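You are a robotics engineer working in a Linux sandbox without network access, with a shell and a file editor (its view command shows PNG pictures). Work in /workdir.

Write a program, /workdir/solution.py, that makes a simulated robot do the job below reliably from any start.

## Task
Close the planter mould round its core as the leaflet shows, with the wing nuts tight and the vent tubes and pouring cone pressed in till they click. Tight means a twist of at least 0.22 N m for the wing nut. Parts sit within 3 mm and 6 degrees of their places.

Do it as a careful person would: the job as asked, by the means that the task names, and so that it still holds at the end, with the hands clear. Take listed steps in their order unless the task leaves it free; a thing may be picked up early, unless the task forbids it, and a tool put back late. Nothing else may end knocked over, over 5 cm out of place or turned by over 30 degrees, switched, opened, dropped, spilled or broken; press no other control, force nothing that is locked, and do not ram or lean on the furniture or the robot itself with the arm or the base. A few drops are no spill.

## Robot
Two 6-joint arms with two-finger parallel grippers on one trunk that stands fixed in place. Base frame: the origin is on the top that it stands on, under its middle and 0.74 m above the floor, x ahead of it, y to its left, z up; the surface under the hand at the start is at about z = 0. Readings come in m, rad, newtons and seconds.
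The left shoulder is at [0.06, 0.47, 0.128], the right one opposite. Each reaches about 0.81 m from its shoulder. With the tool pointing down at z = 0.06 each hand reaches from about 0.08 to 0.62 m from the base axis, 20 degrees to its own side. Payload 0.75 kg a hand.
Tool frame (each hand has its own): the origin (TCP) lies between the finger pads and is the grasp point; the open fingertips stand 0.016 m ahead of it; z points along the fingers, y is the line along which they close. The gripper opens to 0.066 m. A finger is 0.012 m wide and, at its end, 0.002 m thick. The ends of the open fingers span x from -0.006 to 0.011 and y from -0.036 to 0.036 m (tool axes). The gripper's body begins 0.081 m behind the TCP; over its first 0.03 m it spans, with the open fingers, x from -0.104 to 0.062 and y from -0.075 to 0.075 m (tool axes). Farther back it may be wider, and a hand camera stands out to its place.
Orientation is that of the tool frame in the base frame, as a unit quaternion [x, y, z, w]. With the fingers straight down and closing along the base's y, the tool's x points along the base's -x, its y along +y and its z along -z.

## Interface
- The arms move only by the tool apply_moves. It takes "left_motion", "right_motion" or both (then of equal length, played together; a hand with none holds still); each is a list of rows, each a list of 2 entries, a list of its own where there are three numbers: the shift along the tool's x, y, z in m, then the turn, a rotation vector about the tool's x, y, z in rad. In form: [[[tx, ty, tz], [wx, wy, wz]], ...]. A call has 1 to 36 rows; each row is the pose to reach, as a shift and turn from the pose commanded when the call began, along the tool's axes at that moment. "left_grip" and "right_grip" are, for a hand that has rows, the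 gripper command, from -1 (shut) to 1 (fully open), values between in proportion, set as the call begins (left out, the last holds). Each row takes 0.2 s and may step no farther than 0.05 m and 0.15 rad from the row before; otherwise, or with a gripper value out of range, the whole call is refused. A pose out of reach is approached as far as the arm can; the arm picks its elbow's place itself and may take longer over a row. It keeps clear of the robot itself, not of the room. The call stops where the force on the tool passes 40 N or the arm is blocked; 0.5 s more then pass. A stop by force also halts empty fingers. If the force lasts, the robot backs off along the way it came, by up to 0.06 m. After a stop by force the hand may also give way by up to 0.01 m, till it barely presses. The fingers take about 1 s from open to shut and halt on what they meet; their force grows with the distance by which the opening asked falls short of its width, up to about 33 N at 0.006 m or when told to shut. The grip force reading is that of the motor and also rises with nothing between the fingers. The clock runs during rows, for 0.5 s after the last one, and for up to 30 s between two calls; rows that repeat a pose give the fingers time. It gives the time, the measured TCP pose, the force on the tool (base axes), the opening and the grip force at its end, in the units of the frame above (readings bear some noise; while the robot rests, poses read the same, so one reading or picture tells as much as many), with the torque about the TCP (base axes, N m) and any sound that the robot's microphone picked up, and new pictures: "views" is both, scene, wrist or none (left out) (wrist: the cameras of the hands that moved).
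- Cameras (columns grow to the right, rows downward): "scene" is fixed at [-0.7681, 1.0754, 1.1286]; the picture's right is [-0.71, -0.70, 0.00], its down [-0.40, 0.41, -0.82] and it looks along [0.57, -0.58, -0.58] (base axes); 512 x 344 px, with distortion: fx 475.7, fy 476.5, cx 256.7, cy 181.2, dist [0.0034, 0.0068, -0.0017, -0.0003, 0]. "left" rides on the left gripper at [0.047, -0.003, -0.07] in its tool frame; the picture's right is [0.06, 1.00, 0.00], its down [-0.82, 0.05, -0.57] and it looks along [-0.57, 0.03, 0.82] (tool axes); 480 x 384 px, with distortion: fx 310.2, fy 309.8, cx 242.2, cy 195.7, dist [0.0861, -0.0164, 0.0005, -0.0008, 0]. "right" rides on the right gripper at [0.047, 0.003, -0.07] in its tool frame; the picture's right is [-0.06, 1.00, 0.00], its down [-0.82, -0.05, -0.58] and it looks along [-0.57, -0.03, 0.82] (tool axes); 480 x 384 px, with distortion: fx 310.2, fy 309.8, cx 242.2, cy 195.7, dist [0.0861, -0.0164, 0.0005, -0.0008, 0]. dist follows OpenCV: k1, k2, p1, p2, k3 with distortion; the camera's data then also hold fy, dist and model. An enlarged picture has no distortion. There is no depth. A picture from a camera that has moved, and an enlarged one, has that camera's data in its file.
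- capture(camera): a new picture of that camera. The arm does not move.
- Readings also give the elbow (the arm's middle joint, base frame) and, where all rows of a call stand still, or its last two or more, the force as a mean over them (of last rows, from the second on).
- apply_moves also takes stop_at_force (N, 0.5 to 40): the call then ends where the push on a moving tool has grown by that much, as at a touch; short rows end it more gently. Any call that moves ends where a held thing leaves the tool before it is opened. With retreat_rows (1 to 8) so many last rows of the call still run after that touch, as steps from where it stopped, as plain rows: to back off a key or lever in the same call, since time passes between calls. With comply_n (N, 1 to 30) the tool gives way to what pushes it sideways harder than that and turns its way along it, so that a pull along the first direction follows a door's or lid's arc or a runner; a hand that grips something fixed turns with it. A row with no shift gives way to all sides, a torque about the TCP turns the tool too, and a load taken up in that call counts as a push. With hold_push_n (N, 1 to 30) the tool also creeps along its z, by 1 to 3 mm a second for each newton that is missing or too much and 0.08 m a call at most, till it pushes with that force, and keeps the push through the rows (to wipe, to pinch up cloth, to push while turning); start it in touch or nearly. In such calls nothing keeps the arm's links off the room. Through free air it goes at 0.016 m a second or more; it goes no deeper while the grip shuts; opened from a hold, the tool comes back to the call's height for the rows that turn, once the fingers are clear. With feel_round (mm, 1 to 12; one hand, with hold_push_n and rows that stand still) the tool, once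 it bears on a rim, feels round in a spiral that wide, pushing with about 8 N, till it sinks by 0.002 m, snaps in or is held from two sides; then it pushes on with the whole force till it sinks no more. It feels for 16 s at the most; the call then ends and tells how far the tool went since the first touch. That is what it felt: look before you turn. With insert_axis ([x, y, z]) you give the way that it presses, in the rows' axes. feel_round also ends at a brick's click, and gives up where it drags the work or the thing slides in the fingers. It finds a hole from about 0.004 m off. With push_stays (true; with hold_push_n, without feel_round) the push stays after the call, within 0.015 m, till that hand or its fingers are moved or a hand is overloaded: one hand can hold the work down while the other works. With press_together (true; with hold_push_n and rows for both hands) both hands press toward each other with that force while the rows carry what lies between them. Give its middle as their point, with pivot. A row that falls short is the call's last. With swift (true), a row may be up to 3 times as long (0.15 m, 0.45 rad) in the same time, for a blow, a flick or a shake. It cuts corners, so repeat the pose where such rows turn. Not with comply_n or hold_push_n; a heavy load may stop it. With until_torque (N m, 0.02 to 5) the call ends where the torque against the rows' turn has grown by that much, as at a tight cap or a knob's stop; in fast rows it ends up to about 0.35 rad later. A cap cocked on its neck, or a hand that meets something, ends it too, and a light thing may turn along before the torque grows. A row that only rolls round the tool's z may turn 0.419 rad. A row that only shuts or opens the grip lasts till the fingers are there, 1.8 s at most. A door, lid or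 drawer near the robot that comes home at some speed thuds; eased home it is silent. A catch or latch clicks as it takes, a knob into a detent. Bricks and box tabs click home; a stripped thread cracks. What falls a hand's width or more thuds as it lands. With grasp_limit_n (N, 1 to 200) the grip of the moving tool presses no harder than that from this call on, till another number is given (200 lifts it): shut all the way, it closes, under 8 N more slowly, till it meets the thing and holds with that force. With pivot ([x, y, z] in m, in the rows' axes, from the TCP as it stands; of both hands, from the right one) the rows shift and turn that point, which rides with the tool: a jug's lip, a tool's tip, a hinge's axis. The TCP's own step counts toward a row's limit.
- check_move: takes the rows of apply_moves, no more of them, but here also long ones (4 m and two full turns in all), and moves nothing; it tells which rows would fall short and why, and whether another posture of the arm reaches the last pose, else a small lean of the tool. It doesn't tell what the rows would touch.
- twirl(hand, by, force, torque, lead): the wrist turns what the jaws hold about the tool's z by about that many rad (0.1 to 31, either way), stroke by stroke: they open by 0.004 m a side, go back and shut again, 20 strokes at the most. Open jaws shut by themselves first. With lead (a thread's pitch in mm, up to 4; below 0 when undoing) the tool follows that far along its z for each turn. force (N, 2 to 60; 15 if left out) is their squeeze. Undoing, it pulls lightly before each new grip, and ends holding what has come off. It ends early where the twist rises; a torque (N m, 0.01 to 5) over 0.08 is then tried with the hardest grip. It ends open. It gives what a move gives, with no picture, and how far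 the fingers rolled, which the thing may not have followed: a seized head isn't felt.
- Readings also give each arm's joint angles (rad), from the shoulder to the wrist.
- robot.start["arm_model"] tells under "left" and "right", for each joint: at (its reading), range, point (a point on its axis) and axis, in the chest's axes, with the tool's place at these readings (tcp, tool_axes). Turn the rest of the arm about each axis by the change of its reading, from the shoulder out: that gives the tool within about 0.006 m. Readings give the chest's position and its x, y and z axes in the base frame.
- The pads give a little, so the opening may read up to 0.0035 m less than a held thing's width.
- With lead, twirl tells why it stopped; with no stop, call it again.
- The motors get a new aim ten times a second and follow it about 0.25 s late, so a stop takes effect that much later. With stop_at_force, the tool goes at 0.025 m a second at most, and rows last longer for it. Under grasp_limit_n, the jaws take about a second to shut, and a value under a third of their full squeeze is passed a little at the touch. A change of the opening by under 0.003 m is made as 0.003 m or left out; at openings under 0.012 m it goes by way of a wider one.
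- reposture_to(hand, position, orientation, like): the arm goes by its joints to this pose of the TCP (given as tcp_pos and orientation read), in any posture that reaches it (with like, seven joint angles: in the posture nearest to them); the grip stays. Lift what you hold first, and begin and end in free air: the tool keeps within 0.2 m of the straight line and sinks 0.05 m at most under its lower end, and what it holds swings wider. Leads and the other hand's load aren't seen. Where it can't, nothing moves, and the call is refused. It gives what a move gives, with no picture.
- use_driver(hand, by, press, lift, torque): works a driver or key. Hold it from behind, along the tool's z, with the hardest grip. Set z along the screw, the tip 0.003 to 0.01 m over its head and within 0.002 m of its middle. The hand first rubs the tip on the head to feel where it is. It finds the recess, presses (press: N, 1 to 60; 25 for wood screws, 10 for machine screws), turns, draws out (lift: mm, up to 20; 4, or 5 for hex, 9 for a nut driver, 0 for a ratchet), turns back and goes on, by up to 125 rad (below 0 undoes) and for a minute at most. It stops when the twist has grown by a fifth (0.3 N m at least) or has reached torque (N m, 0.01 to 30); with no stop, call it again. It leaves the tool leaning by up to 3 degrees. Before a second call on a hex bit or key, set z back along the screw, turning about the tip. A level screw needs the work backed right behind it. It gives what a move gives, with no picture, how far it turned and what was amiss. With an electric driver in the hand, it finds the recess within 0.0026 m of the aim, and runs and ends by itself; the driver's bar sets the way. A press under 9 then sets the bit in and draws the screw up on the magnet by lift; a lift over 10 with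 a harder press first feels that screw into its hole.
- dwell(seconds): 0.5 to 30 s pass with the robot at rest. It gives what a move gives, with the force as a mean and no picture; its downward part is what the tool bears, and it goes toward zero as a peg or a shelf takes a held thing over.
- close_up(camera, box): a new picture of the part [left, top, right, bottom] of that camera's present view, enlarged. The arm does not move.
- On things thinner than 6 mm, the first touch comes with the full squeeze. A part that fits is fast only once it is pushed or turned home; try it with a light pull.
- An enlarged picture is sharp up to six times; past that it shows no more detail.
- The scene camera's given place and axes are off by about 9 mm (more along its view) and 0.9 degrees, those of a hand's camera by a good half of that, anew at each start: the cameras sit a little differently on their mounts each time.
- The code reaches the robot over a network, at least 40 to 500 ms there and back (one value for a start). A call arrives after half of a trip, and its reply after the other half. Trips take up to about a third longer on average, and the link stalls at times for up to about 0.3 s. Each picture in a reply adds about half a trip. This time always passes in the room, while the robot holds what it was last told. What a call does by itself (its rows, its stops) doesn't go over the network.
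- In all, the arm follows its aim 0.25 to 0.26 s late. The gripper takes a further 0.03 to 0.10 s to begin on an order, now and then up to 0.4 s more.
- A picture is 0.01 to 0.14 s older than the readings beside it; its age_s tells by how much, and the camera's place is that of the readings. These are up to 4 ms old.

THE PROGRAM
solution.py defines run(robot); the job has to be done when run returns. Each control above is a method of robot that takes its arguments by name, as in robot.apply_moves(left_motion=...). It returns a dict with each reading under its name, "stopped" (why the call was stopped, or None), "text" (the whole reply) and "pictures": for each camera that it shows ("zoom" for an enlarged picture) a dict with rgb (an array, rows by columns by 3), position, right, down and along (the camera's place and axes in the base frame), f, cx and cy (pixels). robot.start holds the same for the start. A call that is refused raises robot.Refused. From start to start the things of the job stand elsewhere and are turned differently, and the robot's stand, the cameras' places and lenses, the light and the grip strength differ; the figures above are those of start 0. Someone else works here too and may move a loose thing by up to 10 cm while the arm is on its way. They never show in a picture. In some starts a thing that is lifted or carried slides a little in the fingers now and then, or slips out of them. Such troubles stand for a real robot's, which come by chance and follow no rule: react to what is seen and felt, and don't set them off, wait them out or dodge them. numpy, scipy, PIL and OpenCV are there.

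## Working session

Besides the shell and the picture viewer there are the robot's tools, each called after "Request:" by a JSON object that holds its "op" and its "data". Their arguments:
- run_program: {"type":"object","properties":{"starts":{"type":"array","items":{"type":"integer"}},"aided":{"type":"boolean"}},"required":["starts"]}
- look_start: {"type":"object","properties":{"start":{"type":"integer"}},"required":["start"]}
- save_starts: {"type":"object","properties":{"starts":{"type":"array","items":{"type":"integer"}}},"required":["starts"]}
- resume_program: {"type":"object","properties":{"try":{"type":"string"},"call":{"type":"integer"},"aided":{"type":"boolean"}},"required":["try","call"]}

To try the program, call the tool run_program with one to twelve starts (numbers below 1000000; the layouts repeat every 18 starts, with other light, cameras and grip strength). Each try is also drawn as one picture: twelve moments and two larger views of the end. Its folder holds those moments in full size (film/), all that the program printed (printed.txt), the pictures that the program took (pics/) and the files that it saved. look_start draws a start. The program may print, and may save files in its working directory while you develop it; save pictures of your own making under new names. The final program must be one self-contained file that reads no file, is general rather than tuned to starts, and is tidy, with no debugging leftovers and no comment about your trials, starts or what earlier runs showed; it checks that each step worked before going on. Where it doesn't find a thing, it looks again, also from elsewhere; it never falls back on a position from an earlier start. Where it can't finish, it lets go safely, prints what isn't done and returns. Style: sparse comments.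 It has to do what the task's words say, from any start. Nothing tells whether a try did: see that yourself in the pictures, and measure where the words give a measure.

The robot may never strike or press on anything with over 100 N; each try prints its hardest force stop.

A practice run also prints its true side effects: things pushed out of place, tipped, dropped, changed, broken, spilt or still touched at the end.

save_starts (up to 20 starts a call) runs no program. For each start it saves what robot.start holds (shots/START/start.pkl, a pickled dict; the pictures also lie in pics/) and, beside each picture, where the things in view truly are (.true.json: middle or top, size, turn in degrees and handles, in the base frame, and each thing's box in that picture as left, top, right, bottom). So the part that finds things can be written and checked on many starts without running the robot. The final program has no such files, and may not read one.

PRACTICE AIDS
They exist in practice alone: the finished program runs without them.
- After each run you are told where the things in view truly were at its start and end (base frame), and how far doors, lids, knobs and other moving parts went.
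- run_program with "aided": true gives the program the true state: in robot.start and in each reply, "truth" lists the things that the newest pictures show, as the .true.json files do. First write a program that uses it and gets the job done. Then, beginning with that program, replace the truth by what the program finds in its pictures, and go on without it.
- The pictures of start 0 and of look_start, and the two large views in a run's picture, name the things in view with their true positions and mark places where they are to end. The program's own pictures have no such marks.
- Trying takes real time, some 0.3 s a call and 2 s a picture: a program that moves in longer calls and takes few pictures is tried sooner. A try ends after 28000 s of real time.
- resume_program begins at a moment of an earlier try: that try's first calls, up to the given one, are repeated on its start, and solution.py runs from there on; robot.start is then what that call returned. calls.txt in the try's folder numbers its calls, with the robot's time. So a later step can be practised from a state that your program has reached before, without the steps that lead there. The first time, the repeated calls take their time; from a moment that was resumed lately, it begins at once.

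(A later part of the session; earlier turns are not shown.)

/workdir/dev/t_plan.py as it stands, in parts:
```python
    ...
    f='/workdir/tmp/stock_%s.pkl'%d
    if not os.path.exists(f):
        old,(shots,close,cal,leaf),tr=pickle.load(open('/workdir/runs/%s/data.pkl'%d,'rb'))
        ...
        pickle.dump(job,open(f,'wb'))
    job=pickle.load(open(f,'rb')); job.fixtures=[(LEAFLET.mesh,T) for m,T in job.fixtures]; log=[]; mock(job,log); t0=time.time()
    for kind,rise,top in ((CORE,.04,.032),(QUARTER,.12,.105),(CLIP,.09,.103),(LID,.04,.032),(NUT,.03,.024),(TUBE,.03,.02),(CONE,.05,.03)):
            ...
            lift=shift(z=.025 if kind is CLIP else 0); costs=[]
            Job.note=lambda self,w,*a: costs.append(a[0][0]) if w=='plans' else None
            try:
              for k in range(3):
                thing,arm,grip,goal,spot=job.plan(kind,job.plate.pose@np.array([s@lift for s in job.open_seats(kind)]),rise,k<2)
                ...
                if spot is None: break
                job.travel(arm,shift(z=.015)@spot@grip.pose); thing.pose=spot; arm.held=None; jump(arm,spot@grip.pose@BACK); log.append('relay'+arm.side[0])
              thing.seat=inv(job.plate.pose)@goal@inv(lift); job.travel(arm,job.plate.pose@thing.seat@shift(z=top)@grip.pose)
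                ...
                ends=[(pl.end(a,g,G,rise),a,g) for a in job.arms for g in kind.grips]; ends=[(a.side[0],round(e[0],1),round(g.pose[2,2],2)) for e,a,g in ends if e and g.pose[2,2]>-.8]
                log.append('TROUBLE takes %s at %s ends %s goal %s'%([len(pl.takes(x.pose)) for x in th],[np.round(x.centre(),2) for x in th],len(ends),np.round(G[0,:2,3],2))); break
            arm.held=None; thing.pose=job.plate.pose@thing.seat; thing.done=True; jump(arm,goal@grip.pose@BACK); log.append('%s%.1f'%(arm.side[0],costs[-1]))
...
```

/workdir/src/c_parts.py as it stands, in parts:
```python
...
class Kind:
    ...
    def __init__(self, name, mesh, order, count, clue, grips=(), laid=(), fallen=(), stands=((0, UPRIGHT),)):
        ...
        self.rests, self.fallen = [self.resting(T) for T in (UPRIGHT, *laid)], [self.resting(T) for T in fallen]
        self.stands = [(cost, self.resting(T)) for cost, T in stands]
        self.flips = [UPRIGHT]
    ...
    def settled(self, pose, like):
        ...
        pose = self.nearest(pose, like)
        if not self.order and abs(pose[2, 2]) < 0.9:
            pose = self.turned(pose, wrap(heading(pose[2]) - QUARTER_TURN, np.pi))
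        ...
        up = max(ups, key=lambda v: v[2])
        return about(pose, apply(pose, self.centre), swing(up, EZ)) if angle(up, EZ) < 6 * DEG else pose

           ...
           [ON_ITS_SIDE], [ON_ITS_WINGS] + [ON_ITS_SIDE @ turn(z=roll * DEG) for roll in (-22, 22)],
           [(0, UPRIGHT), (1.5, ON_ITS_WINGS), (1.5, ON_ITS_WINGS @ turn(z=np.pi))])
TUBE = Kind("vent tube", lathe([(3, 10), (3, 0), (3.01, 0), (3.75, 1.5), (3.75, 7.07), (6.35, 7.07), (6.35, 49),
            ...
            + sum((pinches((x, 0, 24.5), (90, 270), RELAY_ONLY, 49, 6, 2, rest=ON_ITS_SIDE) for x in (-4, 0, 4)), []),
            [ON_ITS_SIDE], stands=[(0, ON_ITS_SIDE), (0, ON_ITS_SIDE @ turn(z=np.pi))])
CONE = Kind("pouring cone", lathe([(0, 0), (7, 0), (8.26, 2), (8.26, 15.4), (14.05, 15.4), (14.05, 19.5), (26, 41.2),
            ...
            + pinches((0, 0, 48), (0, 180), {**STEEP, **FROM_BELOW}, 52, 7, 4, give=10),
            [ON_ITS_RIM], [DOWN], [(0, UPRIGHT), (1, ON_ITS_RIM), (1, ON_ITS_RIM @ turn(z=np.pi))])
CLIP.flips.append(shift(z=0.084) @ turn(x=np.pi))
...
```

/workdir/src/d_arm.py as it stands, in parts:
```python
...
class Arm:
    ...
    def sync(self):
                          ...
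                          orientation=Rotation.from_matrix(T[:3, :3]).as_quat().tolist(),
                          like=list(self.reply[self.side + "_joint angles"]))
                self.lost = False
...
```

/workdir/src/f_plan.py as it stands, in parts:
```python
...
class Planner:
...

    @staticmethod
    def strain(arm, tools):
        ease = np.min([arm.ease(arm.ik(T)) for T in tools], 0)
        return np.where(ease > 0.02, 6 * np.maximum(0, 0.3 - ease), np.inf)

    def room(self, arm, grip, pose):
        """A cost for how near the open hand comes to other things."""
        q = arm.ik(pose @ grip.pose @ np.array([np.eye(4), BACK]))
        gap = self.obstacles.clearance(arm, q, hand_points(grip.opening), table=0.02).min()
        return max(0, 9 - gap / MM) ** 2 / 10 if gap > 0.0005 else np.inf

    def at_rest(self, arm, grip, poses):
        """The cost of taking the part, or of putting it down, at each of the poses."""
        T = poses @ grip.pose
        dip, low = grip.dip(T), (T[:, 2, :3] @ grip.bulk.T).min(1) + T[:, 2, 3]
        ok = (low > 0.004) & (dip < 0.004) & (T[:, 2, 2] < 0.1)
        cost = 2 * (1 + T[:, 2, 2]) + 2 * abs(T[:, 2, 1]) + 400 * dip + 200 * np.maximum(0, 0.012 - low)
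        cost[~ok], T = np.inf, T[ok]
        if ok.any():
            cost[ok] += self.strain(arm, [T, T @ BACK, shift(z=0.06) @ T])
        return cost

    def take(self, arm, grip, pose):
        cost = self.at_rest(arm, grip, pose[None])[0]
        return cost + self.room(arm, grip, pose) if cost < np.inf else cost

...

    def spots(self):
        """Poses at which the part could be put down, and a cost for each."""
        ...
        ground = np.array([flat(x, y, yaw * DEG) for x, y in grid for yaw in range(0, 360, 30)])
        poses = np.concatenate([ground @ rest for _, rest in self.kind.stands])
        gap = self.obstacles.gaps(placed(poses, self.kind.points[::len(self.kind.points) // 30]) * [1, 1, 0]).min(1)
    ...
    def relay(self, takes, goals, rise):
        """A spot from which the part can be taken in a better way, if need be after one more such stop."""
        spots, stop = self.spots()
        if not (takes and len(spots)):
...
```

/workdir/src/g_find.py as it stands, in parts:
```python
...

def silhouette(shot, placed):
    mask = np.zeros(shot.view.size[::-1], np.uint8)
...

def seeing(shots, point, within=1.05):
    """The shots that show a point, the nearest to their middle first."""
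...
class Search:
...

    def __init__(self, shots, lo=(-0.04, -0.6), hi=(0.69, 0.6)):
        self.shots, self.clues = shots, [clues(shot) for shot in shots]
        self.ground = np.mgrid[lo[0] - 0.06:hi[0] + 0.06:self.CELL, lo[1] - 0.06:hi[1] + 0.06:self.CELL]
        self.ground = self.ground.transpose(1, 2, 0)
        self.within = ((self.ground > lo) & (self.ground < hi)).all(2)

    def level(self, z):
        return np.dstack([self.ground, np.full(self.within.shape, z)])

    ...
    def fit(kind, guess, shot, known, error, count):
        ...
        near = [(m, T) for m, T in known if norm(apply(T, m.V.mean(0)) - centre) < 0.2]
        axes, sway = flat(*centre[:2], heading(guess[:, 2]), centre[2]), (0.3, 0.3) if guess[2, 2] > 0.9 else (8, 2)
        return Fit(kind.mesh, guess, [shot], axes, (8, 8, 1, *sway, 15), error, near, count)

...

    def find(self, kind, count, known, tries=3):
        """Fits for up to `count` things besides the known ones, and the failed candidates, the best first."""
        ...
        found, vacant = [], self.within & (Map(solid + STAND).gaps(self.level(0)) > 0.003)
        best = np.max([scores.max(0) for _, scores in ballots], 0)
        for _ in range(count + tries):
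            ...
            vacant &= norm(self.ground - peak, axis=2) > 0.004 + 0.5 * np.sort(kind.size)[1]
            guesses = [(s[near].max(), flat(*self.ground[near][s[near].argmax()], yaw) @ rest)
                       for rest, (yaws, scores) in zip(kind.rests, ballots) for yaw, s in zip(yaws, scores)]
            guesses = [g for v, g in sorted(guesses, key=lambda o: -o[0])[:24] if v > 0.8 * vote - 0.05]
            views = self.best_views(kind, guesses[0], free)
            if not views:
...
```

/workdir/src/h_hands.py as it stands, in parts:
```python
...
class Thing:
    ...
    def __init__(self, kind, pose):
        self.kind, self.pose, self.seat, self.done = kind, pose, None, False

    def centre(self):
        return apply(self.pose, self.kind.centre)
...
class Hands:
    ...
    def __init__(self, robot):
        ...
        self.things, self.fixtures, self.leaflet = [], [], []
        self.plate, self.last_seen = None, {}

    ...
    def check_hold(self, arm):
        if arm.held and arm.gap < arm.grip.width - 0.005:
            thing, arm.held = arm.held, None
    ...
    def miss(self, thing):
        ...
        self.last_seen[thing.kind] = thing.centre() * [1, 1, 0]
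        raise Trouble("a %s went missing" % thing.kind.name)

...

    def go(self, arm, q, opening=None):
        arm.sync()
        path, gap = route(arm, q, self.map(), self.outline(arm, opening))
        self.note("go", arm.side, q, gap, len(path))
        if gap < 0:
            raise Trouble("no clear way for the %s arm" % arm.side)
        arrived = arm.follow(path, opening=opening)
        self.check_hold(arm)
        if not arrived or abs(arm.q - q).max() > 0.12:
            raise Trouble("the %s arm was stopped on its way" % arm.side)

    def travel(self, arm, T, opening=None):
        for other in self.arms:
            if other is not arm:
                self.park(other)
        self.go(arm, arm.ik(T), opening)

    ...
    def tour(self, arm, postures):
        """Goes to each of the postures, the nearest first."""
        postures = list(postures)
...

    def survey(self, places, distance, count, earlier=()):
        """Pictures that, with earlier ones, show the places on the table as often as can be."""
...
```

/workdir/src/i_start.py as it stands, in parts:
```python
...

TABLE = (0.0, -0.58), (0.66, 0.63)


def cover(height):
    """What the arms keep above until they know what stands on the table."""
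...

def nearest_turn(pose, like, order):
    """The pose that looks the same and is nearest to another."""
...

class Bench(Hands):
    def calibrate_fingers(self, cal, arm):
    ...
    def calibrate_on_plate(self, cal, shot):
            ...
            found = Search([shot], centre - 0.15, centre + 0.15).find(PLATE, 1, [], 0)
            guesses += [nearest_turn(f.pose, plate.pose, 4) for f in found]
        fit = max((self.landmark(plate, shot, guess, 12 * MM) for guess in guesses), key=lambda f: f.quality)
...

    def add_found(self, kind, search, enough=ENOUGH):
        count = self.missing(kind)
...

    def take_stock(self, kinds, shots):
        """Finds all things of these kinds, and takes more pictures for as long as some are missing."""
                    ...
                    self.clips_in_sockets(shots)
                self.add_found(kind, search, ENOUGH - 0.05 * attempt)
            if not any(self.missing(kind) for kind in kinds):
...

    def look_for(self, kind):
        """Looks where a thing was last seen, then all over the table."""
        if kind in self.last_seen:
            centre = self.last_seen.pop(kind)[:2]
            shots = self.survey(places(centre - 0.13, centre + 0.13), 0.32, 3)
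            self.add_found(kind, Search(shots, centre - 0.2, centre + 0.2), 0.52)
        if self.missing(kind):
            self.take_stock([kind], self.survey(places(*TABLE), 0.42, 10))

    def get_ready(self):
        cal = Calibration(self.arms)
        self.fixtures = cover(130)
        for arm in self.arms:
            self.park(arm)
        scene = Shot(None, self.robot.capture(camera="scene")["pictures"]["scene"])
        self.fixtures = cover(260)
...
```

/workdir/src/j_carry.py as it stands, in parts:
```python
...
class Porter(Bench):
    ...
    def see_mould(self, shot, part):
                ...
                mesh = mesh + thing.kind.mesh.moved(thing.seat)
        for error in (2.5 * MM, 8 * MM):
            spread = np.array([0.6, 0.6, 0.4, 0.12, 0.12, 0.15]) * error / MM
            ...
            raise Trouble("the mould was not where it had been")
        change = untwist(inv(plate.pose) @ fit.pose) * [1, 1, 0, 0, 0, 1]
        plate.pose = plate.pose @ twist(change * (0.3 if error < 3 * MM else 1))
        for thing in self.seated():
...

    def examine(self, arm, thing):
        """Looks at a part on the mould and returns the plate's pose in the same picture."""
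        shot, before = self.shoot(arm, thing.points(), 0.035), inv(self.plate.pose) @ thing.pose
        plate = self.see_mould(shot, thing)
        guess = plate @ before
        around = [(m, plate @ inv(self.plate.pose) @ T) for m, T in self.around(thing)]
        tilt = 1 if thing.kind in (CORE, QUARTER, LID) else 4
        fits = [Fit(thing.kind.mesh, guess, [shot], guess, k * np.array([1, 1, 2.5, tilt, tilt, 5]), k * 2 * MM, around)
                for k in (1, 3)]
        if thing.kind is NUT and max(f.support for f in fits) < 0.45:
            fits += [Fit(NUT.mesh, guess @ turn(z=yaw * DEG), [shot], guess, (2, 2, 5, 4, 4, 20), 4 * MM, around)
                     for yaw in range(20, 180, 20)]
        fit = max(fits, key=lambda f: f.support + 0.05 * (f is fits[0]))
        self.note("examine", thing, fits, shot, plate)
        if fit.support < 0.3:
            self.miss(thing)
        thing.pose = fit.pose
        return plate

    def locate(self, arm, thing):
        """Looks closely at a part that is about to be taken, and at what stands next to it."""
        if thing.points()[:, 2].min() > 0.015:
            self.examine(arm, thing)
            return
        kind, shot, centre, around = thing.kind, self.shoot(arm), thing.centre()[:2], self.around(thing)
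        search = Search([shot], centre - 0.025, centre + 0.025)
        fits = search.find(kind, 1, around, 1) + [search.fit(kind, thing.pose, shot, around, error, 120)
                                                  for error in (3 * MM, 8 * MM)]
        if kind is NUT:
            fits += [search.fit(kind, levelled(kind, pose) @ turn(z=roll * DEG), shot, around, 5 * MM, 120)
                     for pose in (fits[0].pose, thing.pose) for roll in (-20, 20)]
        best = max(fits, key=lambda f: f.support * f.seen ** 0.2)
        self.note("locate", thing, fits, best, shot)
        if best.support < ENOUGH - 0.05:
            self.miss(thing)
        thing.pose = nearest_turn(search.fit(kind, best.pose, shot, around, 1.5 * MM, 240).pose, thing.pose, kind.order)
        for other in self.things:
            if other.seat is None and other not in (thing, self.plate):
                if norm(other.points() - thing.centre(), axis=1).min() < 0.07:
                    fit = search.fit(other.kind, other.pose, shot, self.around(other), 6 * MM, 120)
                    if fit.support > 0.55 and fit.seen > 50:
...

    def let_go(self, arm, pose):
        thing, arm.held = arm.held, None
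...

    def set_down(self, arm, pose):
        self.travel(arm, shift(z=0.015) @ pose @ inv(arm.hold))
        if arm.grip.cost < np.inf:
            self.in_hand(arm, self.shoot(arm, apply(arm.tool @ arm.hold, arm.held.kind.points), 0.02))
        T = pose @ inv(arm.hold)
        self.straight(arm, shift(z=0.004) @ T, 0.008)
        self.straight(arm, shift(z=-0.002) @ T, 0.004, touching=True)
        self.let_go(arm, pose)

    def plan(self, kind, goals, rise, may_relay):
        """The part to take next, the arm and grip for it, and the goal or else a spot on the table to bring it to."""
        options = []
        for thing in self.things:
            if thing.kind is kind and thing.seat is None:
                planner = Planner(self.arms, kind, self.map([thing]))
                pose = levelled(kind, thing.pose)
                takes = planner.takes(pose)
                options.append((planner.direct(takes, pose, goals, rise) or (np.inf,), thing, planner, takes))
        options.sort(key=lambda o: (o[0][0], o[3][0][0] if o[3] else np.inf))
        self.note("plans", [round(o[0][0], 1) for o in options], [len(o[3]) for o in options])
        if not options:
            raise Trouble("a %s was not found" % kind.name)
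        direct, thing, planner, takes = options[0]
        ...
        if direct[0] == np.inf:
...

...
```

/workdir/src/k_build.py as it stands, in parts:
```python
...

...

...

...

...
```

```bash
cd /workdir; cat > tmp/e2.py <<'EOF'
from ed import *
between('c_parts.py','        if not self.order and abs(pose[2, 2]) < 0.9:','        return about(pose','''        if abs(pose[2, 2]) < 0.9:
            pose = self.turned(pose, wrap(heading(pose[2]) - QUARTER_TURN))
        up = max(((pose @ flip)[:3, :3] @ rest[2, :3] for rest in self.rests + self.fallen for flip in self.flips),
                 key=lambda v: v[2])
''')
sub('c_parts.py','[(0, UPRIGHT), (1.5, ON_ITS_WINGS), (1.5, ON_ITS_WINGS @ turn(z=np.pi))]','[(0, UPRIGHT), (1.5, ON_ITS_WINGS)]')
sub('c_parts.py','stands=[(0, ON_ITS_SIDE), (0, ON_ITS_SIDE @ turn(z=np.pi))]','stands=[(0, ON_ITS_SIDE)]')
sub('c_parts.py','(1, ON_ITS_RIM), (1, ON_ITS_RIM @ turn(z=np.pi))]','(1, ON_ITS_RIM)]')

# ---- arm
sub('d_arm.py','''like=list(self.reply[self.side + "_joint angles"]))''','''like=np.insert(self.command, 2, 0).tolist())''')

# ---- search
between('g_find.py','def silhouette(','def seeing(','''def silhouette(shot, placed, floor=0.0):
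    """Where the fingers are in a picture, and what stands higher than a floor."""
    mask = np.zeros(shot.view.size[::-1], np.uint8)
    C = inv(shot.camera())
    stage = Stage(shot.fingers() + [(m, C @ T) for m, T in placed] + [(FINGERS[0], shift(z=-1))])
    high = apply(shot.camera(), np.dstack([stage.xy, np.ones_like(stage.w)]) / stage.w[..., None])[..., 2].max(1)
    uv = shot.view.c + shot.view.f * stage.xy[high > floor + 0.004]
    for corners in np.round(np.clip(uv, -9000, 9000)).astype(np.int32):
        cv2.fillConvexPoly(mask, corners, 1)
    return cv2.dilate(mask, np.ones((7, 7), np.uint8))


''')
sub('g_find.py','''    def __init__(self, shots, lo=(-0.04, -0.6), hi=(0.69, 0.6)):
        self.shots, self.clues = shots, [clues(shot) for shot in shots]
''','''    def __init__(self, shots, lo=(-0.04, -0.6), hi=(0.69, 0.6), floor=0.0):
        self.shots, self.clues, self.floor = shots, [clues(shot) for shot in shots], floor
''')
sub('g_find.py','''        self.within = ((self.ground > lo) & (self.ground < hi)).all(2)
''','''        self.within = ((self.ground > lo) & (self.ground < hi)).all(2) & (norm(self.ground, axis=2) > 0.1)
''')
sub('g_find.py','np.full(self.within.shape, z)])','np.full(self.within.shape, self.floor + z)])')
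sub('g_find.py','''        axes, sway = flat(*centre[:2], heading(guess[:, 2]), centre[2]), (0.3, 0.3) if guess[2, 2] > 0.9 else (8, 2)
''','''        axes = flat(*centre[:2], heading(guess[:, 2]), centre[2])
        sway = (0.3, 0.3) if abs(guess[2, 2]) > 0.9 else (8, 2)
''')
between('g_find.py','    def find(self','        best = np.max([scores','''    def find(self, kind, count, known, tries=3, fallen=False):
        """Fits for up to `count` things besides the known ones, and the failed candidates, the best first."""
        holders = [(m, T) for m, T in known if kind in (CLIP, TUBE) and (m.C == WOOD).all() and not self.floor]
        solid = [(m, T) for m, T in known if not holders or (m.C != WOOD).any()]
        free = [np.float32(1 - silhouette(shot, solid, self.floor)) for shot in self.shots]
        maps = [np.dstack([clue[kind.clue].max(0) * mask, mask]) for clue, mask in zip(self.clues, free)]
        rests = kind.rests + (kind.fallen if fallen else [])
        ballots = [self.votes(kind, rest, maps) for rest in rests]
        sockets = Map(holders + STAND).gaps(self.level(0)) < 0
        for rest, (_, scores) in zip(rests, ballots):
            scores *= sockets == (apply(rest, kind.mesh.V)[:, 2].min() > MM)
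        heights, found = Map(solid + STAND), []
        vacant = self.within & (heights.gaps(self.level(0.004)) > (0 if self.floor else 0.003))
        if self.floor:
            vacant &= heights.gaps(self.level(-0.004)) <= 0
''')
between('g_find.py','            guesses = [(s[near].max()','            views = self.best_views','''            guesses = [(s[near].max(), flat(*self.ground[near][s[near].argmax()], yaw, self.floor) @ rest)
                       for rest, (yaws, scores) in zip(rests, ballots) for yaw, s in zip(yaws, scores)]
            guesses = [g for v, g in sorted(guesses, key=lambda o: -o[0])[:12 * len(rests)] if v > 0.8 * vote - 0.05]
''')
sub('g_find.py','[:12 * len(rests)]','[:max(24, 12 * len(rests))]')
sub('g_find.py','''            guesses = [g for v, g in sorted(guesses, key=lambda o: -o[0])[:max(24, 12 * len(rests))] if v > 0.8 * vote - 0.05]
''','''            guesses = sorted(guesses, key=lambda o: -o[0])[:max(24, 12 * len(rests))]
            guesses = [g for v, g in guesses if v > 0.8 * vote - 0.05]
''')

# ---- hands
sub('h_hands.py','''        self.kind, self.pose, self.seat, self.done = kind, pose, None, False
''','''        self.kind, self.pose, self.seat, self.done = kind, pose, None, False
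        self.failed, self.strokes = [], 0
''')
sub('h_hands.py','self.plate, self.last_seen = None, {}','self.plate, self.last_seen, self.missed = None, {}, []')
sub('h_hands.py','arm.gap < arm.grip.width - 0.005','arm.gap < arm.grip.least - 0.0005')
sub('h_hands.py','''        raise Trouble("a %s went missing"''','''        self.missed.append(thing)
        raise Trouble("a %s went missing"''')
between('h_hands.py','    def go(self','    def travel(','''    def go(self, arm, q, opening=None):
        for _ in range(3):
            arm.sync()
            path, gap = route(arm, q, self.map(), self.outline(arm, opening))
            self.note("go", arm.side, q, gap, len(path))
            if gap < 0:
                raise Trouble("no clear way for the %s arm" % arm.side)
            arrived = arm.follow(path, opening=opening)
            self.check_hold(arm)
            if arrived and abs(arm.q - q).max() < 0.12:
                return
            if arm.reply["stopped"]:
                break
        raise Trouble("the %s arm was stopped on its way" % arm.side)

''')
between('h_hands.py','        """Goes to each of the postures','    def survey(','''        """Goes to each of the postures that can be reached, the nearest first."""
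        postures = list(postures)
        while postures:
            q = postures.pop(np.argmin([duration([arm.q, q]) for q in postures]))
            try:
                self.travel(arm, arm.fk(q), OPEN)
            except Trouble:
                continue
            yield

    def go_and_see(self, point):
        """Brings a camera near a point from a new side; returns its arm."""
        obstacles, options = self.map(), []
        for arm in self.arms:
            poses = [self.gaze(arm, point, distance, yaw * DEG, pitch * DEG)
                     for yaw in range(0, 360, 30) for pitch in (15, 35) for distance in (0.18, 0.25)]
            for q in self.usable(arm, poses, obstacles):
                now, then = (apply(T, arm.mount[:3, 3]) - point for T in (arm.tool, arm.fk(q)))
                options.append((duration([arm.q, q]) + 10 * norm(then) + 5 * (angle(now, then) < 0.5), arm, q))
        if not options:
            raise Trouble("there is no way to have a closer look")
        _, arm, q = min(options, key=lambda o: o[0])
        self.travel(arm, arm.fk(q), OPEN)
        return arm

''')

# ---- start
between('i_start.py','def nearest_turn(','class Bench','')
sub('i_start.py','nearest_turn(f.pose, plate.pose, 4)','PLATE.nearest(f.pose, plate.pose)')
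between('i_start.py','    def add_found(','    def take_stock(','''    def add_found(self, kind, search, enough=ENOUGH, fallen=False):
        """Where a thing was sought in vain before, it takes more to believe in one."""
        count = self.missing(kind)
        fits = search.find(kind, count, self.meshes() + STAND + self.leaflet, 4, fallen) if count else []
        for fit in fits:
            fit.support -= 0.06 * sum(t.kind is kind and norm(t.centre() - fit.centre) < 0.015 for t in self.missed)
        fits.sort(key=lambda f: -f.support)
        self.note("found", kind, fits)
        self.things += [Thing(kind, kind.settled(fit.pose, fit.pose)) for fit in fits[:count] if fit.support > enough]

''')
sub('i_start.py','def take_stock(self, kinds, shots):','def take_stock(self, kinds, shots, fallen=False):')
sub('i_start.py','ENOUGH - 0.05 * attempt)','ENOUGH - 0.05 * attempt, fallen or attempt > 0)')
between('i_start.py','    def look_for(','    def get_ready(','''    def look_for(self, kind):
        """Looks where a thing was last seen, also on top of other things, and then all over the table."""
        if kind in self.last_seen:
            centre = self.last_seen.pop(kind)[:2]
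            shots = self.survey(places(centre - 0.13, centre + 0.13), 0.32, 3)
            for floor in FLOORS:
                self.add_found(kind, Search(shots, centre - 0.2, centre + 0.2, floor), 0.52, True)
        if self.missing(kind):
            shots = self.survey(places(*TABLE), 0.42, 10)
            for floor in FLOORS:
                self.add_found(kind, Search(shots, floor=floor), 0.5, True)
        if self.missing(kind):
            self.take_stock([kind], shots, True)

''')
sub('i_start.py','TABLE = (0.0, -0.58), (0.66, 0.63)\n','''TABLE = (0.0, -0.58), (0.66, 0.63)
LID_TOP = 0.116
FLOORS = 0, 0.019, LID_TOP      # the table, the plate or a block, the lid
''')
sub('k_build.py','LID_TOP = 0.116\n','')

# ---- carrying
between('j_carry.py','        for error in (2.5 * MM, 8 * MM):','        change = untwist','''        fits = []
        for error in (2.5 * MM, 8 * MM):
            spread = np.array([0.6, 0.6, 0.4, 0.12, 0.12, 0.15]) * error / MM
            fit = Fit(mesh, plate.pose, [shot], frame(plate.centre()), spread, error, [(part.kind.mesh, part.pose)], 300)
            self.note("mould", fit, shot)
            fits.append(fit)
            if fit.seen < 60:
                return plate.pose
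            if fit.support > 0.4:
                break
        if fit.support < fits[0].support + 0.05:
            fit = fits[0]
        if fit.support < 0.25:
            raise Trouble("the mould was not where it had been")
''')
sub('j_carry.py','(0.3 if error < 3 * MM else 1)','(0.3 if fit is fits[0] else 1)')
between('j_carry.py','    def examine(','    def let_go(','''    def examine(self, arm, thing):
        """Looks at a part on the mould. Returns the plate's pose in that picture, or None if the part is not seen."""
        shot, before = self.shoot(arm, thing.points(), 0.035), inv(self.plate.pose) @ thing.pose
        plate = self.see_mould(shot, thing)
        guess = plate @ before
        around = [(m, plate @ inv(self.plate.pose) @ T) for m, T in self.around(thing)]
        tilt = 1 if thing.kind in (CORE, QUARTER, LID) else 4
        fits = [Fit(thing.kind.mesh, guess, [shot], guess, k * np.array([1, 1, 2.5, tilt, tilt, 5]), k * 2 * MM, around)
                for k in (1, 3)]
        if thing.kind is NUT and fits[0].support < 0.5:
            fits += [Fit(NUT.mesh, guess @ turn(z=yaw * DEG), [shot], guess, (1, 1, 4, 2, 2, 20), 4 * MM, around)
                     for yaw in range(0, 180, 20)]
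        fit = max(fits, key=lambda f: f.support - 0.06 * (f is fits[1]))
        self.note("examine", thing, [fit] + fits[:2], shot, plate)
        if fit.support > 0.33:
            thing.pose = fit.pose
            return plate
        return None

    def locate(self, arm, thing):
        """Looks closely at a part that is about to be taken, and at what stands next to it."""
        kind, low = thing.kind, thing.points()[:, 2].min()
        if low > 0.013:
            if self.examine(arm, thing) is None:
                self.miss(thing)
            return
        shot, centre, around = self.shoot(arm), thing.centre()[:2], self.around(thing)
        search = Search([shot], centre - 0.025, centre + 0.025)
        fits = [search.fit(kind, thing.pose, shot, around, error, 120) for error in (3 * MM, 8 * MM)]
        fits += search.find(kind, 1, around, 1, max(f.support for f in fits) < 0.6)
        best = max(fits, key=lambda f: f.support * f.seen ** 0.2)
        self.note("locate", thing, fits, best, shot)
        if best.support < ENOUGH - 0.05:
            self.miss(thing)
        thing.pose = kind.settled(search.fit(kind, best.pose, shot, around, 1.5 * MM, 240).pose, thing.pose)
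        for other in self.things:
            if other.seat is None and other not in (thing, self.plate):
                if norm(other.points() - thing.centre(), axis=1).min() < 0.07:
                    fit = search.fit(other.kind, other.pose, shot, self.around(other), 6 * MM, 120)
                    if fit.support > 0.55 and fit.seen > 50:
                        other.pose = other.kind.settled(fit.pose, other.pose)

    def planner(self, thing):
        """A wing nut can also be stood on the lid to be taken anew."""
        shelf = [self.plate.pose @ turn(z=side * DEG) @ flat(0.06, y, yaw * DEG, LID_TOP)
                 for side in range(0, 360, 90) for y in (-0.02, 0.02) for yaw in range(0, 360, 30)]
        return Planner(self.arms, thing.kind, self.map([thing]), shelf if thing.kind is NUT else ())

    def grasp(self, thing, arm, grip):
        """False if the thing turns out to lie otherwise than the grip was chosen for."""
        before = thing.pose @ grip.pose
        self.travel(arm, before @ BACK, grip.opening)
        self.locate(arm, thing)
        exact = thing.pose @ grip.pose
        if (norm(untwist(inv(before) @ exact) / np.repeat([0.025, 0.25], 3)) > 1
                or self.planner(thing).take(arm, grip, thing.pose) == np.inf):
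            return False
        T = exact @ shift(z=-grip.dip(exact) / max(0.6, -exact[2, 2]))
        above = T @ shift(z=-0.035)
        thing.failed.append(grip)
        arm.follow(np.r_[line(arm, arm.tool, above), line(arm, above, T)], step=0.015)
        if norm(arm.error(T)[:3]) > 0.007:
            raise Trouble("the fingers did not get round a %s" % thing.kind.name)
        arm.settle(T, grip.point, 1.5 * MM, 2 * MM, 1.5 * DEG, 3)
        arm.grasp = arm.hold = inv(grip.pose @ twist(untwist(inv(exact) @ arm.tool) * [1, 0, 1, 0, 1, 0]))
        self.note("at", U(inv(exact) @ arm.tool))
        arm.set_fingers(0)
        self.note("gap", arm.gap, arm.squeeze)
        if not grip.least < arm.gap < grip.width + 0.002:
            arm.set_fingers(grip.opening)
            raise Trouble("the fingers did not close on a %s" % thing.kind.name)
        arm.held, arm.grip = thing, thing.failed.pop()
        return True

    def in_hand(self, arm, shot):
        """Updates how the part sits in the fingers. It is trusted to sit as it was taken unless it shows otherwise."""
        def fit(tipped, spread, error):
            guess = about(tool @ arm.grasp, apply(tool, arm.grip.point), rot(tipped * DEG * tool[:3, 1]))
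            return Fit(thing.kind.mesh, guess, [shot], tool, spread, error, self.around(thing))

        thing, tool = arm.held, shot.tool()
        firm = fit(0, (1, 0.6, 1, 1, 1.5, 1), 2 * MM)
        slid = max((fit(tipped, (6, 1, 6, 3, 12, 3), 6 * MM)
                    for tipped in ((0,) if firm.support > 0.45 else (0, -15, 15, -35, 35))), key=lambda f: f.support)
        self.note("held", arm, firm, slid, shot)
        if slid.support > firm.support + 0.1:
            arm.grasp, firm = inv(tool) @ slid.pose, slid
        arm.hold, thing.pose = inv(tool) @ firm.pose, firm.pose

''')
between('j_carry.py','    def set_down(',None,'''    def set_down(self, arm, pose):
        self.travel(arm, shift(z=0.015) @ pose @ inv(arm.hold))
        self.in_hand(arm, self.shoot(arm, apply(arm.tool @ arm.hold, arm.held.kind.points), 0.02))
        if arm.ease(arm.ik(pose @ inv(arm.hold))) < -0.03 or arm.grip.dip(pose @ inv(arm.hold)) > 0.006:
            floor = apply(pose, arm.held.kind.points)[:, 2].min()
            pose = shift(z=floor - apply(arm.tool, self.outline(arm))[:, 2].min()) @ arm.held.pose
        T = pose @ inv(arm.hold)
        self.straight(arm, shift(z=0.004) @ T, 0.008)
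        self.straight(arm, shift(z=-0.002) @ T, 0.004, touching=True)
        self.let_go(arm, pose)

    def plan(self, kind, goals, rise, may_relay):
        """The part to take next, the arm and grip for it, and the goal or else a spot to bring it to."""
        options = []
        for thing in self.things:
            if thing.kind is kind and thing.seat is None:
                planner = self.planner(thing)
                for pose in thing.pose @ np.array(kind.flips):
                    takes = planner.takes(pose, thing.failed)
                    if takes:
                        options.append((planner.direct(takes, pose, goals, rise) or (np.inf,), takes, thing, pose))
        options.sort(key=lambda o: (o[0][0], o[1][0][0]))
        self.note("plans", np.round([o[0][0] for o in options], 1), [len(o[1]) for o in options])
        for direct, takes, thing, pose in options:
            thing.pose = pose
            if direct[0] > (4 if may_relay else 12):
                relay = self.planner(thing).relay(takes, goals, rise)
                self.note("relay", relay and (round(relay[0], 1), relay[1].side, U(relay[3])))
                if relay and relay[0] < direct[0]:
                    return thing, relay[1], relay[2], None, relay[3]
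            if direct[0] < np.inf:
                return thing, direct[1], direct[2], direct[3], None
        for thing in [t for t in self.things if t.kind is kind and t.seat is None]:
            self.locate(self.go_and_see(thing.centre()), thing)
        raise Trouble("no %s was found that could be taken" % kind.name)

    def fetch(self, kind, seats, rise):
        """Picks up a part in a way that suits one of the seats; returns the arm and that seat."""
        relays = 0
        for _ in range(8):
            if self.missing(kind):
                self.look_for(kind)
            plate = self.plate.pose
            thing, arm, grip, goal, spot = self.plan(kind, plate @ np.array(seats), rise, relays < 2)
            self.note("take", kind.name, arm.side, np.round(thing.centre(), 3), round(thing.pose[2, 2], 2), np.round(grip.pose[:3, 2], 2), grip.cost)
            if self.grasp(thing, arm, grip):
                on_mould = thing.points()[:, 2].min() > 0.013 and thing.pose[2, 2] > 0.9
                self.straight(arm, shift(z=rise if on_mould else 0.03) @ arm.tool)
                if spot is None:
                    return arm, inv(plate) @ goal
                self.set_down(arm, spot)
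                relays += 1
        raise Trouble("a %s could not be picked up" % kind.name)

    def put_aside(self, arm):
        """Puts the held part on the table, if need be just as it hangs in the fingers."""
        kind, planner = arm.held.kind, self.planner(arm.held)
        spots, costs = planner.spots(kind.stands + [(6, kind.resting(arm.tool @ arm.hold))])
        costs += planner.at_rest(arm, arm.grip, spots) + norm(spots[:, :2, 3] - arm.tool[:2, 3], axis=1)
        best = cheapest(zip(costs, spots), lambda spot: planner.room(arm, arm.grip, spot))
        if not best:
            raise Trouble("there is no room to put a %s down" % kind.name)
        self.set_down(arm, best[1])

    def recover(self):
        """Gets the hands up and empty."""
        for arm in self.arms * 2:
            try:
                self.check_hold(arm)
                if self.map().clearance(arm, arm.q[None], self.outline(arm))[0] < 0.015:
                    self.straight(arm, shift(z=0.05) @ arm.tool if arm.held else arm.tool @ BACK)
                if arm.held:
                    self.put_aside(arm)
            except (Trouble, self.robot.Refused) as trouble:
                self.note("trouble in recover", trouble)
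                continue
''')
sub('f_plan.py','def spots(self):','def spots(self, stands):')
sub('f_plan.py','in self.kind.stands]','in stands]',2)
sub('f_plan.py','self.spots()','self.spots(self.kind.stands)')

# ---- building
sub('k_build.py','''            if gone > depth and norm(arm.error''','''            if gone > depth - attempt * 0.4 * MM and norm(arm.error''')
sub('k_build.py','self.enter(arm, top, 0.003, feel=(5, 2))','self.enter(arm, top, 0.0055, feel=(5, 2))')
sub('k_build.py','self.enter(arm, top, 0.006, feel=(5, 3))','self.enter(arm, top, 0.007, feel=(5, 3))')
between('k_build.py','    def check_seat(','    def from_above(','''    @staticmethod
    def misplaced(thing, plate):
        kind, off = thing.kind, inv(plate @ thing.seat) @ thing.pose
        middle = kind.centre * [1, 1, 0]
        gap = apply(off, middle) - middle
        leeway = {NUT: 0.013, TUBE: 0.007, CONE: 0.012}.get(kind)
        turned = angle(off[:3, 2], EZ) if leeway or kind is CORE else norm(rotvec(off))
        return norm(gap[:2]) > 0.003 or gap[2] > (leeway or 0.003) or turned > (14 if kind in (TUBE, CONE) else 6) * DEG

    def check_seat(self, arm, thing):
        """Returns how far the part stands above its seat. A doubt is settled by a look from another side."""
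        start, opening, guess = arm.tool, arm.gap, thing.pose
        plate = self.examine(arm, thing)
        if plate is None or self.misplaced(thing, plate):
            thing.pose = guess
            plate = self.examine(self.go_and_see(thing.centre()), thing)
            if plate is None:
                self.miss(thing)
            if self.misplaced(thing, plate):
                thing.seat = None
                raise Trouble("a %s did not sit right" % thing.kind.name)
            self.travel(arm, start, opening)
        return (inv(plate @ thing.seat) @ thing.pose)[2, 3]

''')
sub('k_build.py','def strokes(self, arm, T):','def strokes(self, arm, nut, T):')
sub('k_build.py','''            free.append(arm.torque[2])
''','''            free.append(arm.torque[2])
            nut.strokes += 1
''')
sub('k_build.py','self.strokes(arm, T)','self.strokes(arm, nut, T)')
between('k_build.py','            if self.check_seat(arm, nut) < 0.004 and tight:','                nut.seat = nut.seat','''            self.examine(arm, nut)
            if tight and (nut.strokes >= 10 or self.check_seat(arm, nut) < 0.003):
''')
sub('k_build.py','''                    thing, seat = arm.held, seat @ inv(lift)
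''','''                    thing, seat = arm.held, seat @ inv(lift)
                    thing.strokes = 0
''')
sub('k_build.py','''                self.recover()
        raise Trouble(reason)''','''                self.recover()
                if any(arm.held for arm in self.arms):
                    break
        raise Trouble(reason)''')
sub('k_build.py','for _ in range(6):\n            try:','for _ in range(7):\n            try:')
EOF
cd tmp && python e2.py; cd ..; python - <<'EOF'
s=open('/workdir/dev/t_plan.py').read()
i=s.index("    if not os.path.exists(f):"); j=s.index("    job=pickle.load(open(f,'rb'))")
s=s[:i]+s[j:]
s=s.replace("log=[]; mock(job,log)","log=[]; mock(job,log); job.locate=lambda *a:None; job.go_and_see=lambda *a:None; [t.__dict__.update(failed=[],pose=t.kind.settled(t.pose,t.pose)) for t in job.things]")
s=s.replace("costs.append(a[0][0]) if","costs.append(min(list(a[0])+[99])) if").replace("for k in range(3):","for k in range(4):")
s=s.replace("log.append('relay'+arm.side[0])","log.append('R'+arm.side[0]+('^' if spot[2,3]>.1 else 'u' if spot[2,2]>.9 else '_'))")
s=s.replace("'TROUBLE takes %s at %s ends %s goal %s'%([len","'TROUBLE %s takes %s at %s ends %s goal %s'%(str(t)[:12],[len")
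open('/workdir/dev/t_plan.py','w').write(s)
EOF
ls tmp/stock_*.pkl | wc -l; cd dev; L=$(ls ../tmp/stock_*.pkl | sed 's/.*stock_//; s/.pkl//'); (timeout 550 python t_plan.py $(echo "$L" | awk 'NR%2==0') > ../tmp/p1.txt 2>&1 &) ; timeout 550 python t_plan.py $(echo "$L" | awk 'NR%2==1') > ../tmp/p2.txt 2>&1; sleep 15; cat ../tmp/p1.txt ../tmp/p2.txt | sed 's/^[0-9]*_start//' | cut -c1-420
```

```text
13
1 |core l0.0 |quar l0.4 l0.6 l0.6 l0.8 |clip l0.2 l0.3 l0.5 l3.4 |lid r0.4 |wing r0.5 Rr_ l3.4 r2.8 Rr_ l2.8 |vent r0.6 r1.5 r3.2 Rr_ l0.7 |pour r0.5 13s
13 |core l0.3 |quar l0.7 Rlu r1.3 l1.8 l4.7 |clip l0.2 l0.3 l1.5 l1.7 |lid r1.0 |wing r0.3 r0.9 EASE-0.00 r1.0 r2.3 |vent r0.5 r3.1 Rr_ l0.2 TROUBLE no vent tube takes [0] at [array([ 0.47, -0.26,  0.01])] ends 26 goal [0.42 0.01] |pour r1.3 11s
16 |core l0.1 |quar l0.4 l0.4 l1.8 l2.1 |clip l0.2 l0.2 l0.2 l0.2 |lid r0.5 |wing r1.5 Rr_ l2.3 r2.7 Rr_ l2.4 |vent r2.9 Rr_ l0.3 Rr_ l0.4 Rr_ l0.4 |pour r1.1 14s
2 |core r0.3 |quar l0.5 l2.2 l1.5 Rlu r0.7 |clip l0.3 l0.4 l1.0 l1.2 |lid r0.4 |wing r0.4 r2.2 r6.5 Rru r0.4 |vent r1.2 r1.3 Rr_ l0.2 Rl_ l0.5 |pour r0.5 13s
5 |core l0.4 |quar l0.4 l0.5 l0.7 l0.7 |clip l0.2 l0.2 l0.3 l1.0 |lid l0.4 |wing r0.9 Rr_ l2.1 Rr_ l1.7 Rr_ r2.9 |vent r0.6 Rr_ l0.3 Rr_ r0.6 Rl_ l0.5 |pour r1.2 16s
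8 |core r1.2 |quar l0.4 l2.3 l1.3 l3.7 |clip l0.2 l0.3 l1.0 l1.1 |lid r0.4 |wing r0.3 Rru l0.0 r1.0 Rr_ l1.6 |vent r4.9 Rr_ r0.5 Rr_ r0.5 TROUBLE no vent tube takes [0] at [array([ 0.16, -0.  ,  0.01])] ends 30 goal [0.31 0.05] |pour r0.8 14s
12 |core l0.4 |quar l0.4 l0.5 l0.6 l0.9 |clip l0.2 l0.2 l0.4 l0.5 |lid r1.3 |wing r0.4 Rru l0.1 r2.8 Rr_ l1.7 |vent r0.4 r3.5 Rr_ l0.2 Rr_ l0.5 |pour r1.9 14s
10 |core l0.3 |quar l0.4 l0.4 l0.6 Rlu l0.8 |clip l0.2 l0.2 l0.3 l0.5 |lid l0.7 |wing r0.5 Rr^ l0.1 r2.1 Rr^ l0.0 |vent r3.9 Rr_ l0.2 Rr_ l0.4 Rr_ l0.4 |pour r1.3 14s
15 |core l0.3 |quar l0.4 l1.8 l0.8 Rlu r1.8 |clip l0.2 l0.3 l1.2 l1.2 |lid r0.1 |wing l0.5 r0.6 Rr_ r1.8 Rr_ l2.1 |vent r2.1 Rr_ r0.6 Rr_ l0.7 Rr_ r1.3 |pour r0.3 14s
17 |core r0.3 |quar l0.4 l0.7 l0.7 l1.4 |clip l0.2 l0.3 l0.4 l2.7 |lid r0.4 |wing r0.3 r3.5 r1.2 Rr^ l0.0 |vent r1.8 r2.0 Rr_ l0.7 Rl_ l0.6 |pour r1.1 12s
4 |core l0.1 |quar l0.4 l3.6 l0.7 l2.9 |clip l0.2 l0.2 l0.4 l2.6 |lid r0.1 |wing r0.4 r2.4 r1.3 Rr_ l1.7 |vent r0.5 Rr_ r0.6 Rl_ l0.5 Rr_ r1.0 |pour(-1) 13s
6 |core l0.3 |quar l0.4 l0.7 l0.6 l2.7 |clip l0.3 l0.3 l0.4 l1.0 |lid r0.4 |wing r0.3 r3.5 r4.1 r7.8 |vent r1.4 Rr_ r0.6 Rr_ l0.8 Rr_ l0.4 |pour r0.5 14s
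9 |core r0.3 |quar l0.4 l0.5 l0.6 l2.2 |clip l0.2 l0.2 l0.3 l0.4 |lid l0.5 |wing r0.5 r4.6 r0.6 Rr_ l1.6 |vent r0.4 r1.4 Rr_ l0.4 Rr_ l0.5 |pour r1.2 12s
```

```bash
cd /workdir; sed -i 's/(1.5, ON_ITS_WINGS)/(3.5, ON_ITS_WINGS)/' src/c_parts.py; cat > dev/t_take.py <<'EOF'
from lab import *
os.chdir('/workdir/tmp'); ims=[]
for f in sorted(glob.glob('stock_*.pkl')):
    job=pickle.load(open(f,'rb'))
    job.fixtures=[(LEAFLET.mesh,T) for m,T in job.fixtures]
    for t in job.things:
        t.pose=t.kind.settled(t.pose,t.pose)
        if t.kind in (NUT,TUBE,CONE):
            pl=Planner(job.arms,t.kind,job.map([t]+[x for x in job.things if x.kind in (LID,CORE,QUARTER,CLIP)]))
            tk=pl.takes(t.pose)
            if tk and tk[0][0]<3 and (t.kind is not NUT or any(g.width>.03 for c,a,g in tk)): continue
            rows=[]
            for arm in job.arms:
                for g in t.kind.grips:
                    T=t.pose@g.pose
                    if T[2,2]<-.55 and abs(T[2,1])<.2 and (t.kind is not NUT or g.width>.03):
                        q=arm.ik(np.array([T,T@BACK,shift(z=.06)@T])); e=arm.ease(q).min(); gap=pl.obstacles.clearance(arm,q[:2],hand_points(g.opening),.02).min()
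                        e>-.19 and rows.append((min(e*50,gap*1e3),arm.side[0],round(e,2),round(gap*1e3),round(T[2,2],2),g.width))
            rows.sort(reverse=True); print(len(ims),f[15:-4],t.kind.name,np.round(t.centre(),2),tk and round(tk[0][0],1),[tuple(map(lambda x:x.item() if hasattr(x,'item') else x,r[1:])) for r in rows[:1]])
            im=cv2.imread('top_%s.png'%f[6:-4]); G=np.mgrid[.72:-.08:-.001,.66:-.66:-.001].transpose(1,2,0)
            for z,c in ((0,(0,0,255)),(.1,(255,0,255))):
                m=(pl.obstacles.gaps(np.dstack([G,np.full(G.shape[:2],z)]))<=0).astype(np.uint8); im[m>cv2.erode(m,np.ones((3,3)))]=c
            u,v=int((.66-t.centre()[1])*1e3),int((.72-t.centre()[0])*1e3); im=np.pad(im,((90,90),(90,90),(0,0))); ims.append(cv2.resize(im[v:v+180,u:u+180],(250,250)))
montage(ims,6,'m.png')
EOF
cd dev; timeout 300 python t_take.py
```

```text
0 1 wing nut [ 0.56 -0.31  0.01] 0.1 [('r', 0.57, -5, -0.87, 0.0396)]
1 13 vent tube [ 0.47 -0.26  0.01] [] [('r', 0.33, 0, -0.97, 0.0127)]
2 15 wing nut [ 0.19 -0.43  0.01] 0.8 [('r', 0.03, -23, -0.87, 0.0396)]
3 15 wing nut [ 0.05 -0.32  0.01] 0.4 [('r', 0.07, 0, -0.64, 0.0396)]
4 16 wing nut [ 0.44 -0.37  0.01] 0.0 [('r', 0.17, -4, -0.87, 0.0396)]
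5 4 vent tube [ 0.46 -0.22  0.01] 3.5 [('r', 0.14, 4, -0.97, 0.049)]
6 5 wing nut [ 0.19 -0.45  0.01] 1.0 [('r', 0.16, -3, -0.87, 0.0396)]
7 5 wing nut [ 0.06 -0.34  0.01] 0.8 [('r', -0.0, -35, -0.87, 0.0396)]
8 8 vent tube [ 0.36 -0.12  0.01] 3.4 [('r', 0.15, 4, -0.97, 0.0127)]
```

View /workdir/tmp/m.png

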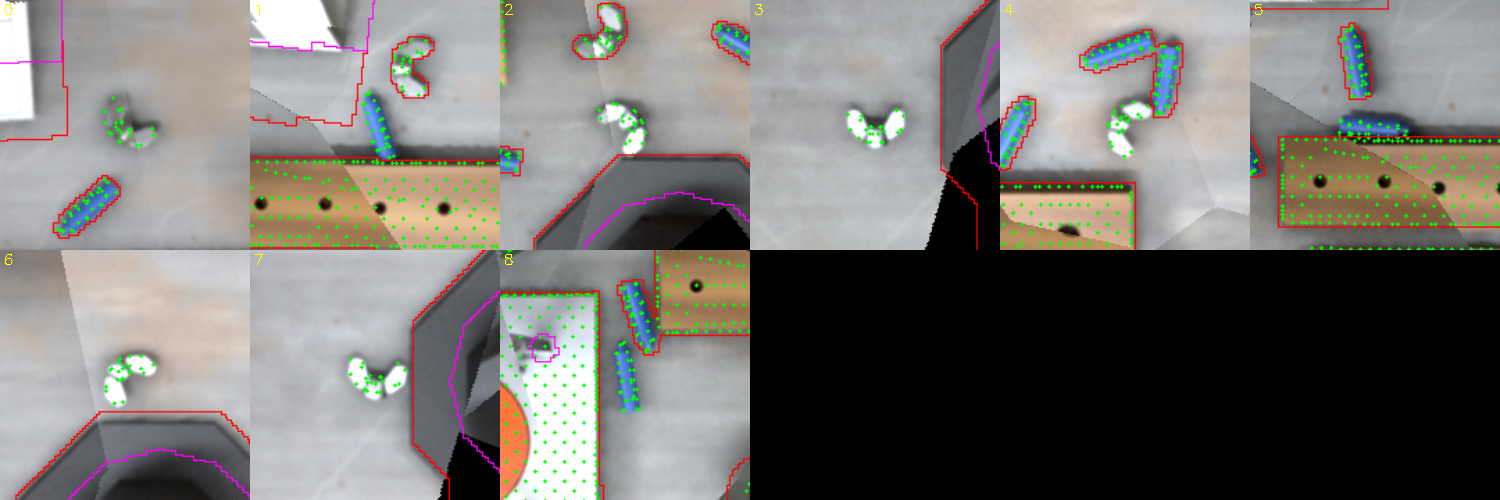

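```bash
cd /workdir; cat > tmp/a.py <<'EOF'
import sys; sys.path.insert(0,'/workdir/dev')
from lab import *
os.chdir('/workdir/tmp')
job=pickle.load(open(glob.glob('stock_*start8.pkl')[0],'rb')); job.fixtures=[(LEAFLET.mesh,T) for m,T in job.fixtures]
t=min((t for t in job.things if t.kind is TUBE),key=lambda t:t.centre()[0]); t.pose=TUBE.settled(t.pose,t.pose); print(t.centre(),t.pose[:3,2],U(job.plate.pose))
job.things=[x for x in job.things if x.kind not in (LID,CORE,QUARTER,CLIP,NUT)]
job.fixtures+=[(LID.mesh,job.plate.pose@SEATS[LID][0])]+[(NUT.mesh,job.plate.pose@s) for s in SEATS[NUT][::18]]
pl=Planner(job.arms,TUBE,job.map([t])); rows=[]
for arm in job.arms:
    for g in TUBE.grips:
        T=t.pose@g.pose
        if T[2,2]<-.5 and abs(T[2,1])<.2:
            q=arm.ik(np.array([T,T@BACK,shift(z=.06)@T])); e=arm.ease(q).min(); gap=pl.obstacles.clearance(arm,q[:2],hand_points(g.opening),.02).min()
            e>-.1 and rows.append((round(gap*1e3),arm.side[0],round(float(e),2),np.round(T[:3,2],2).tolist(),np.round(T[:3,0],1).tolist(),g.width))
for r in sorted(rows,reverse=True)[:5]: print(r)
for f in sorted(glob.glob('stock_*.pkl')):
    old,(shots,close,cal,leaf),tr=pickle.load(open('/workdir/runs/%s/data.pkl'%f[6:-4],'rb'))
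    sh=[s for s in shots+close if s.view.inside(s.pixels(apply(leaf,LEAFLET.points[::50]))).mean()>.1]
    out=[]; pose=leaf
    for err in (15*MM,5*MM):
        fit=Fit(LEAFLET.mesh,pose,sh,frame(pose[:3,3]),(15,15,1,.3,1,3),err,[]); pose=fit.pose
    print(f[15:-4],len(sh),'%.2f %.2f %d'%(fit.quality,fit.support,fit.seen),U(inv(frame(leaf[:3,3]))@pose@inv(leaf)@frame(leaf[:3,3])),U(pose))
EOF
timeout 500 python tmp/a.py
```

```text
[ 0.1567 -0.0013  0.0063] [ 0.2692 -0.9631  0.    ] [309.6   8.1   0.    0.    0.    0.2]
(4, 'r', -0.02, [0.12, 0.48, -0.87], [0.2, 0.8, 0.5], 0.0127)
(4, 'l', -0.01, [0.13, -0.48, -0.87], [0.2, -0.8, 0.5], 0.0127)
(2, 'l', 0.01, [0.13, -0.48, -0.87], [-0.2, 0.8, -0.5], 0.0127)
(0, 'r', 0.44, [0.18, -0.18, -0.97], [-0.7, 0.7, -0.3], 0.0127)
(0, 'r', 0.02, [0.12, 0.48, -0.87], [-0.2, -0.8, -0.5], 0.0127)
12 5 0.73 0.66 497 [ -2.9 -10.5   2.5  -0.4   0.4  -3.1] [566.6  75.5   4.   -0.3   0.7  -1.5]
1 4 0.82 0.79 449 [-1.   0.3  1.2 -1.7 -4.8  0.2] [551.1 -36.2   2.4  -1.9  -4.6   3.7]
10 4 0.77 0.69 370 [ 2.8  0.4  0.2  0.3 -0.6 -0.2] [557.5  71.5   1.6   0.4  -0.5  -0.3]
13 11 0.81 0.74 769 [17.1 -9.8  1.2 -1.8  0.6  3.2] [543.4 -19.4   1.5  -2.1   0.3  -7. ]
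15 3 0.84 0.82 296 [ 3.   8.7 -0.1 -0.7 -0.7 -2. ] [551.   15.7   0.8  -0.8  -0.7  -1.9]
16 7 0.87 0.90 536 [12.8 -4.9  3.6 -0.1 -0.4  2. ] [490.4  96.5   4.6   0.   -0.4  -1.5]
17 5 0.85 0.82 439 [ 2.2 -0.8  4.4 -0.4 -0.2 -0.5] [499.   57.3   5.   -0.5  -0.1  -0.4]
2 6 0.82 0.79 557 [ 5.5 -6.5  0.3  0.4  0.  -0.2] [546.1  31.6   1.5   0.4   0.2   0.4]
4 4 0.86 0.83 342 [-6.7  4.   5.9 -0.7 -1.2 -0.7] [552.1  10.1   7.   -0.8  -1.2  -0.5]
5 2 0.85 0.84 137 [20.7 -5.5  0.2  0.1  0.   3.5] [553.6  51.7   1.1   0.2   0.    1.7]
6 3 0.81 0.82 202 [-4.1 -1.   1.5 -0.5 -2.5 -3.7] [559.6   4.1   3.3  -0.6  -2.1  -2.7]
8 4 0.80 0.74 331 [-0.9  5.6  3.1  0.  -2.9 -4.1] [542.8  -5.6   4.7   0.   -2.7  -2.4]
9 4 0.82 0.71 339 [-5.  -2.2  1.1 -0.5 -0.2 -0.6] [551.3  51.3   2.6  -0.7  -0.1  -0.1]
```

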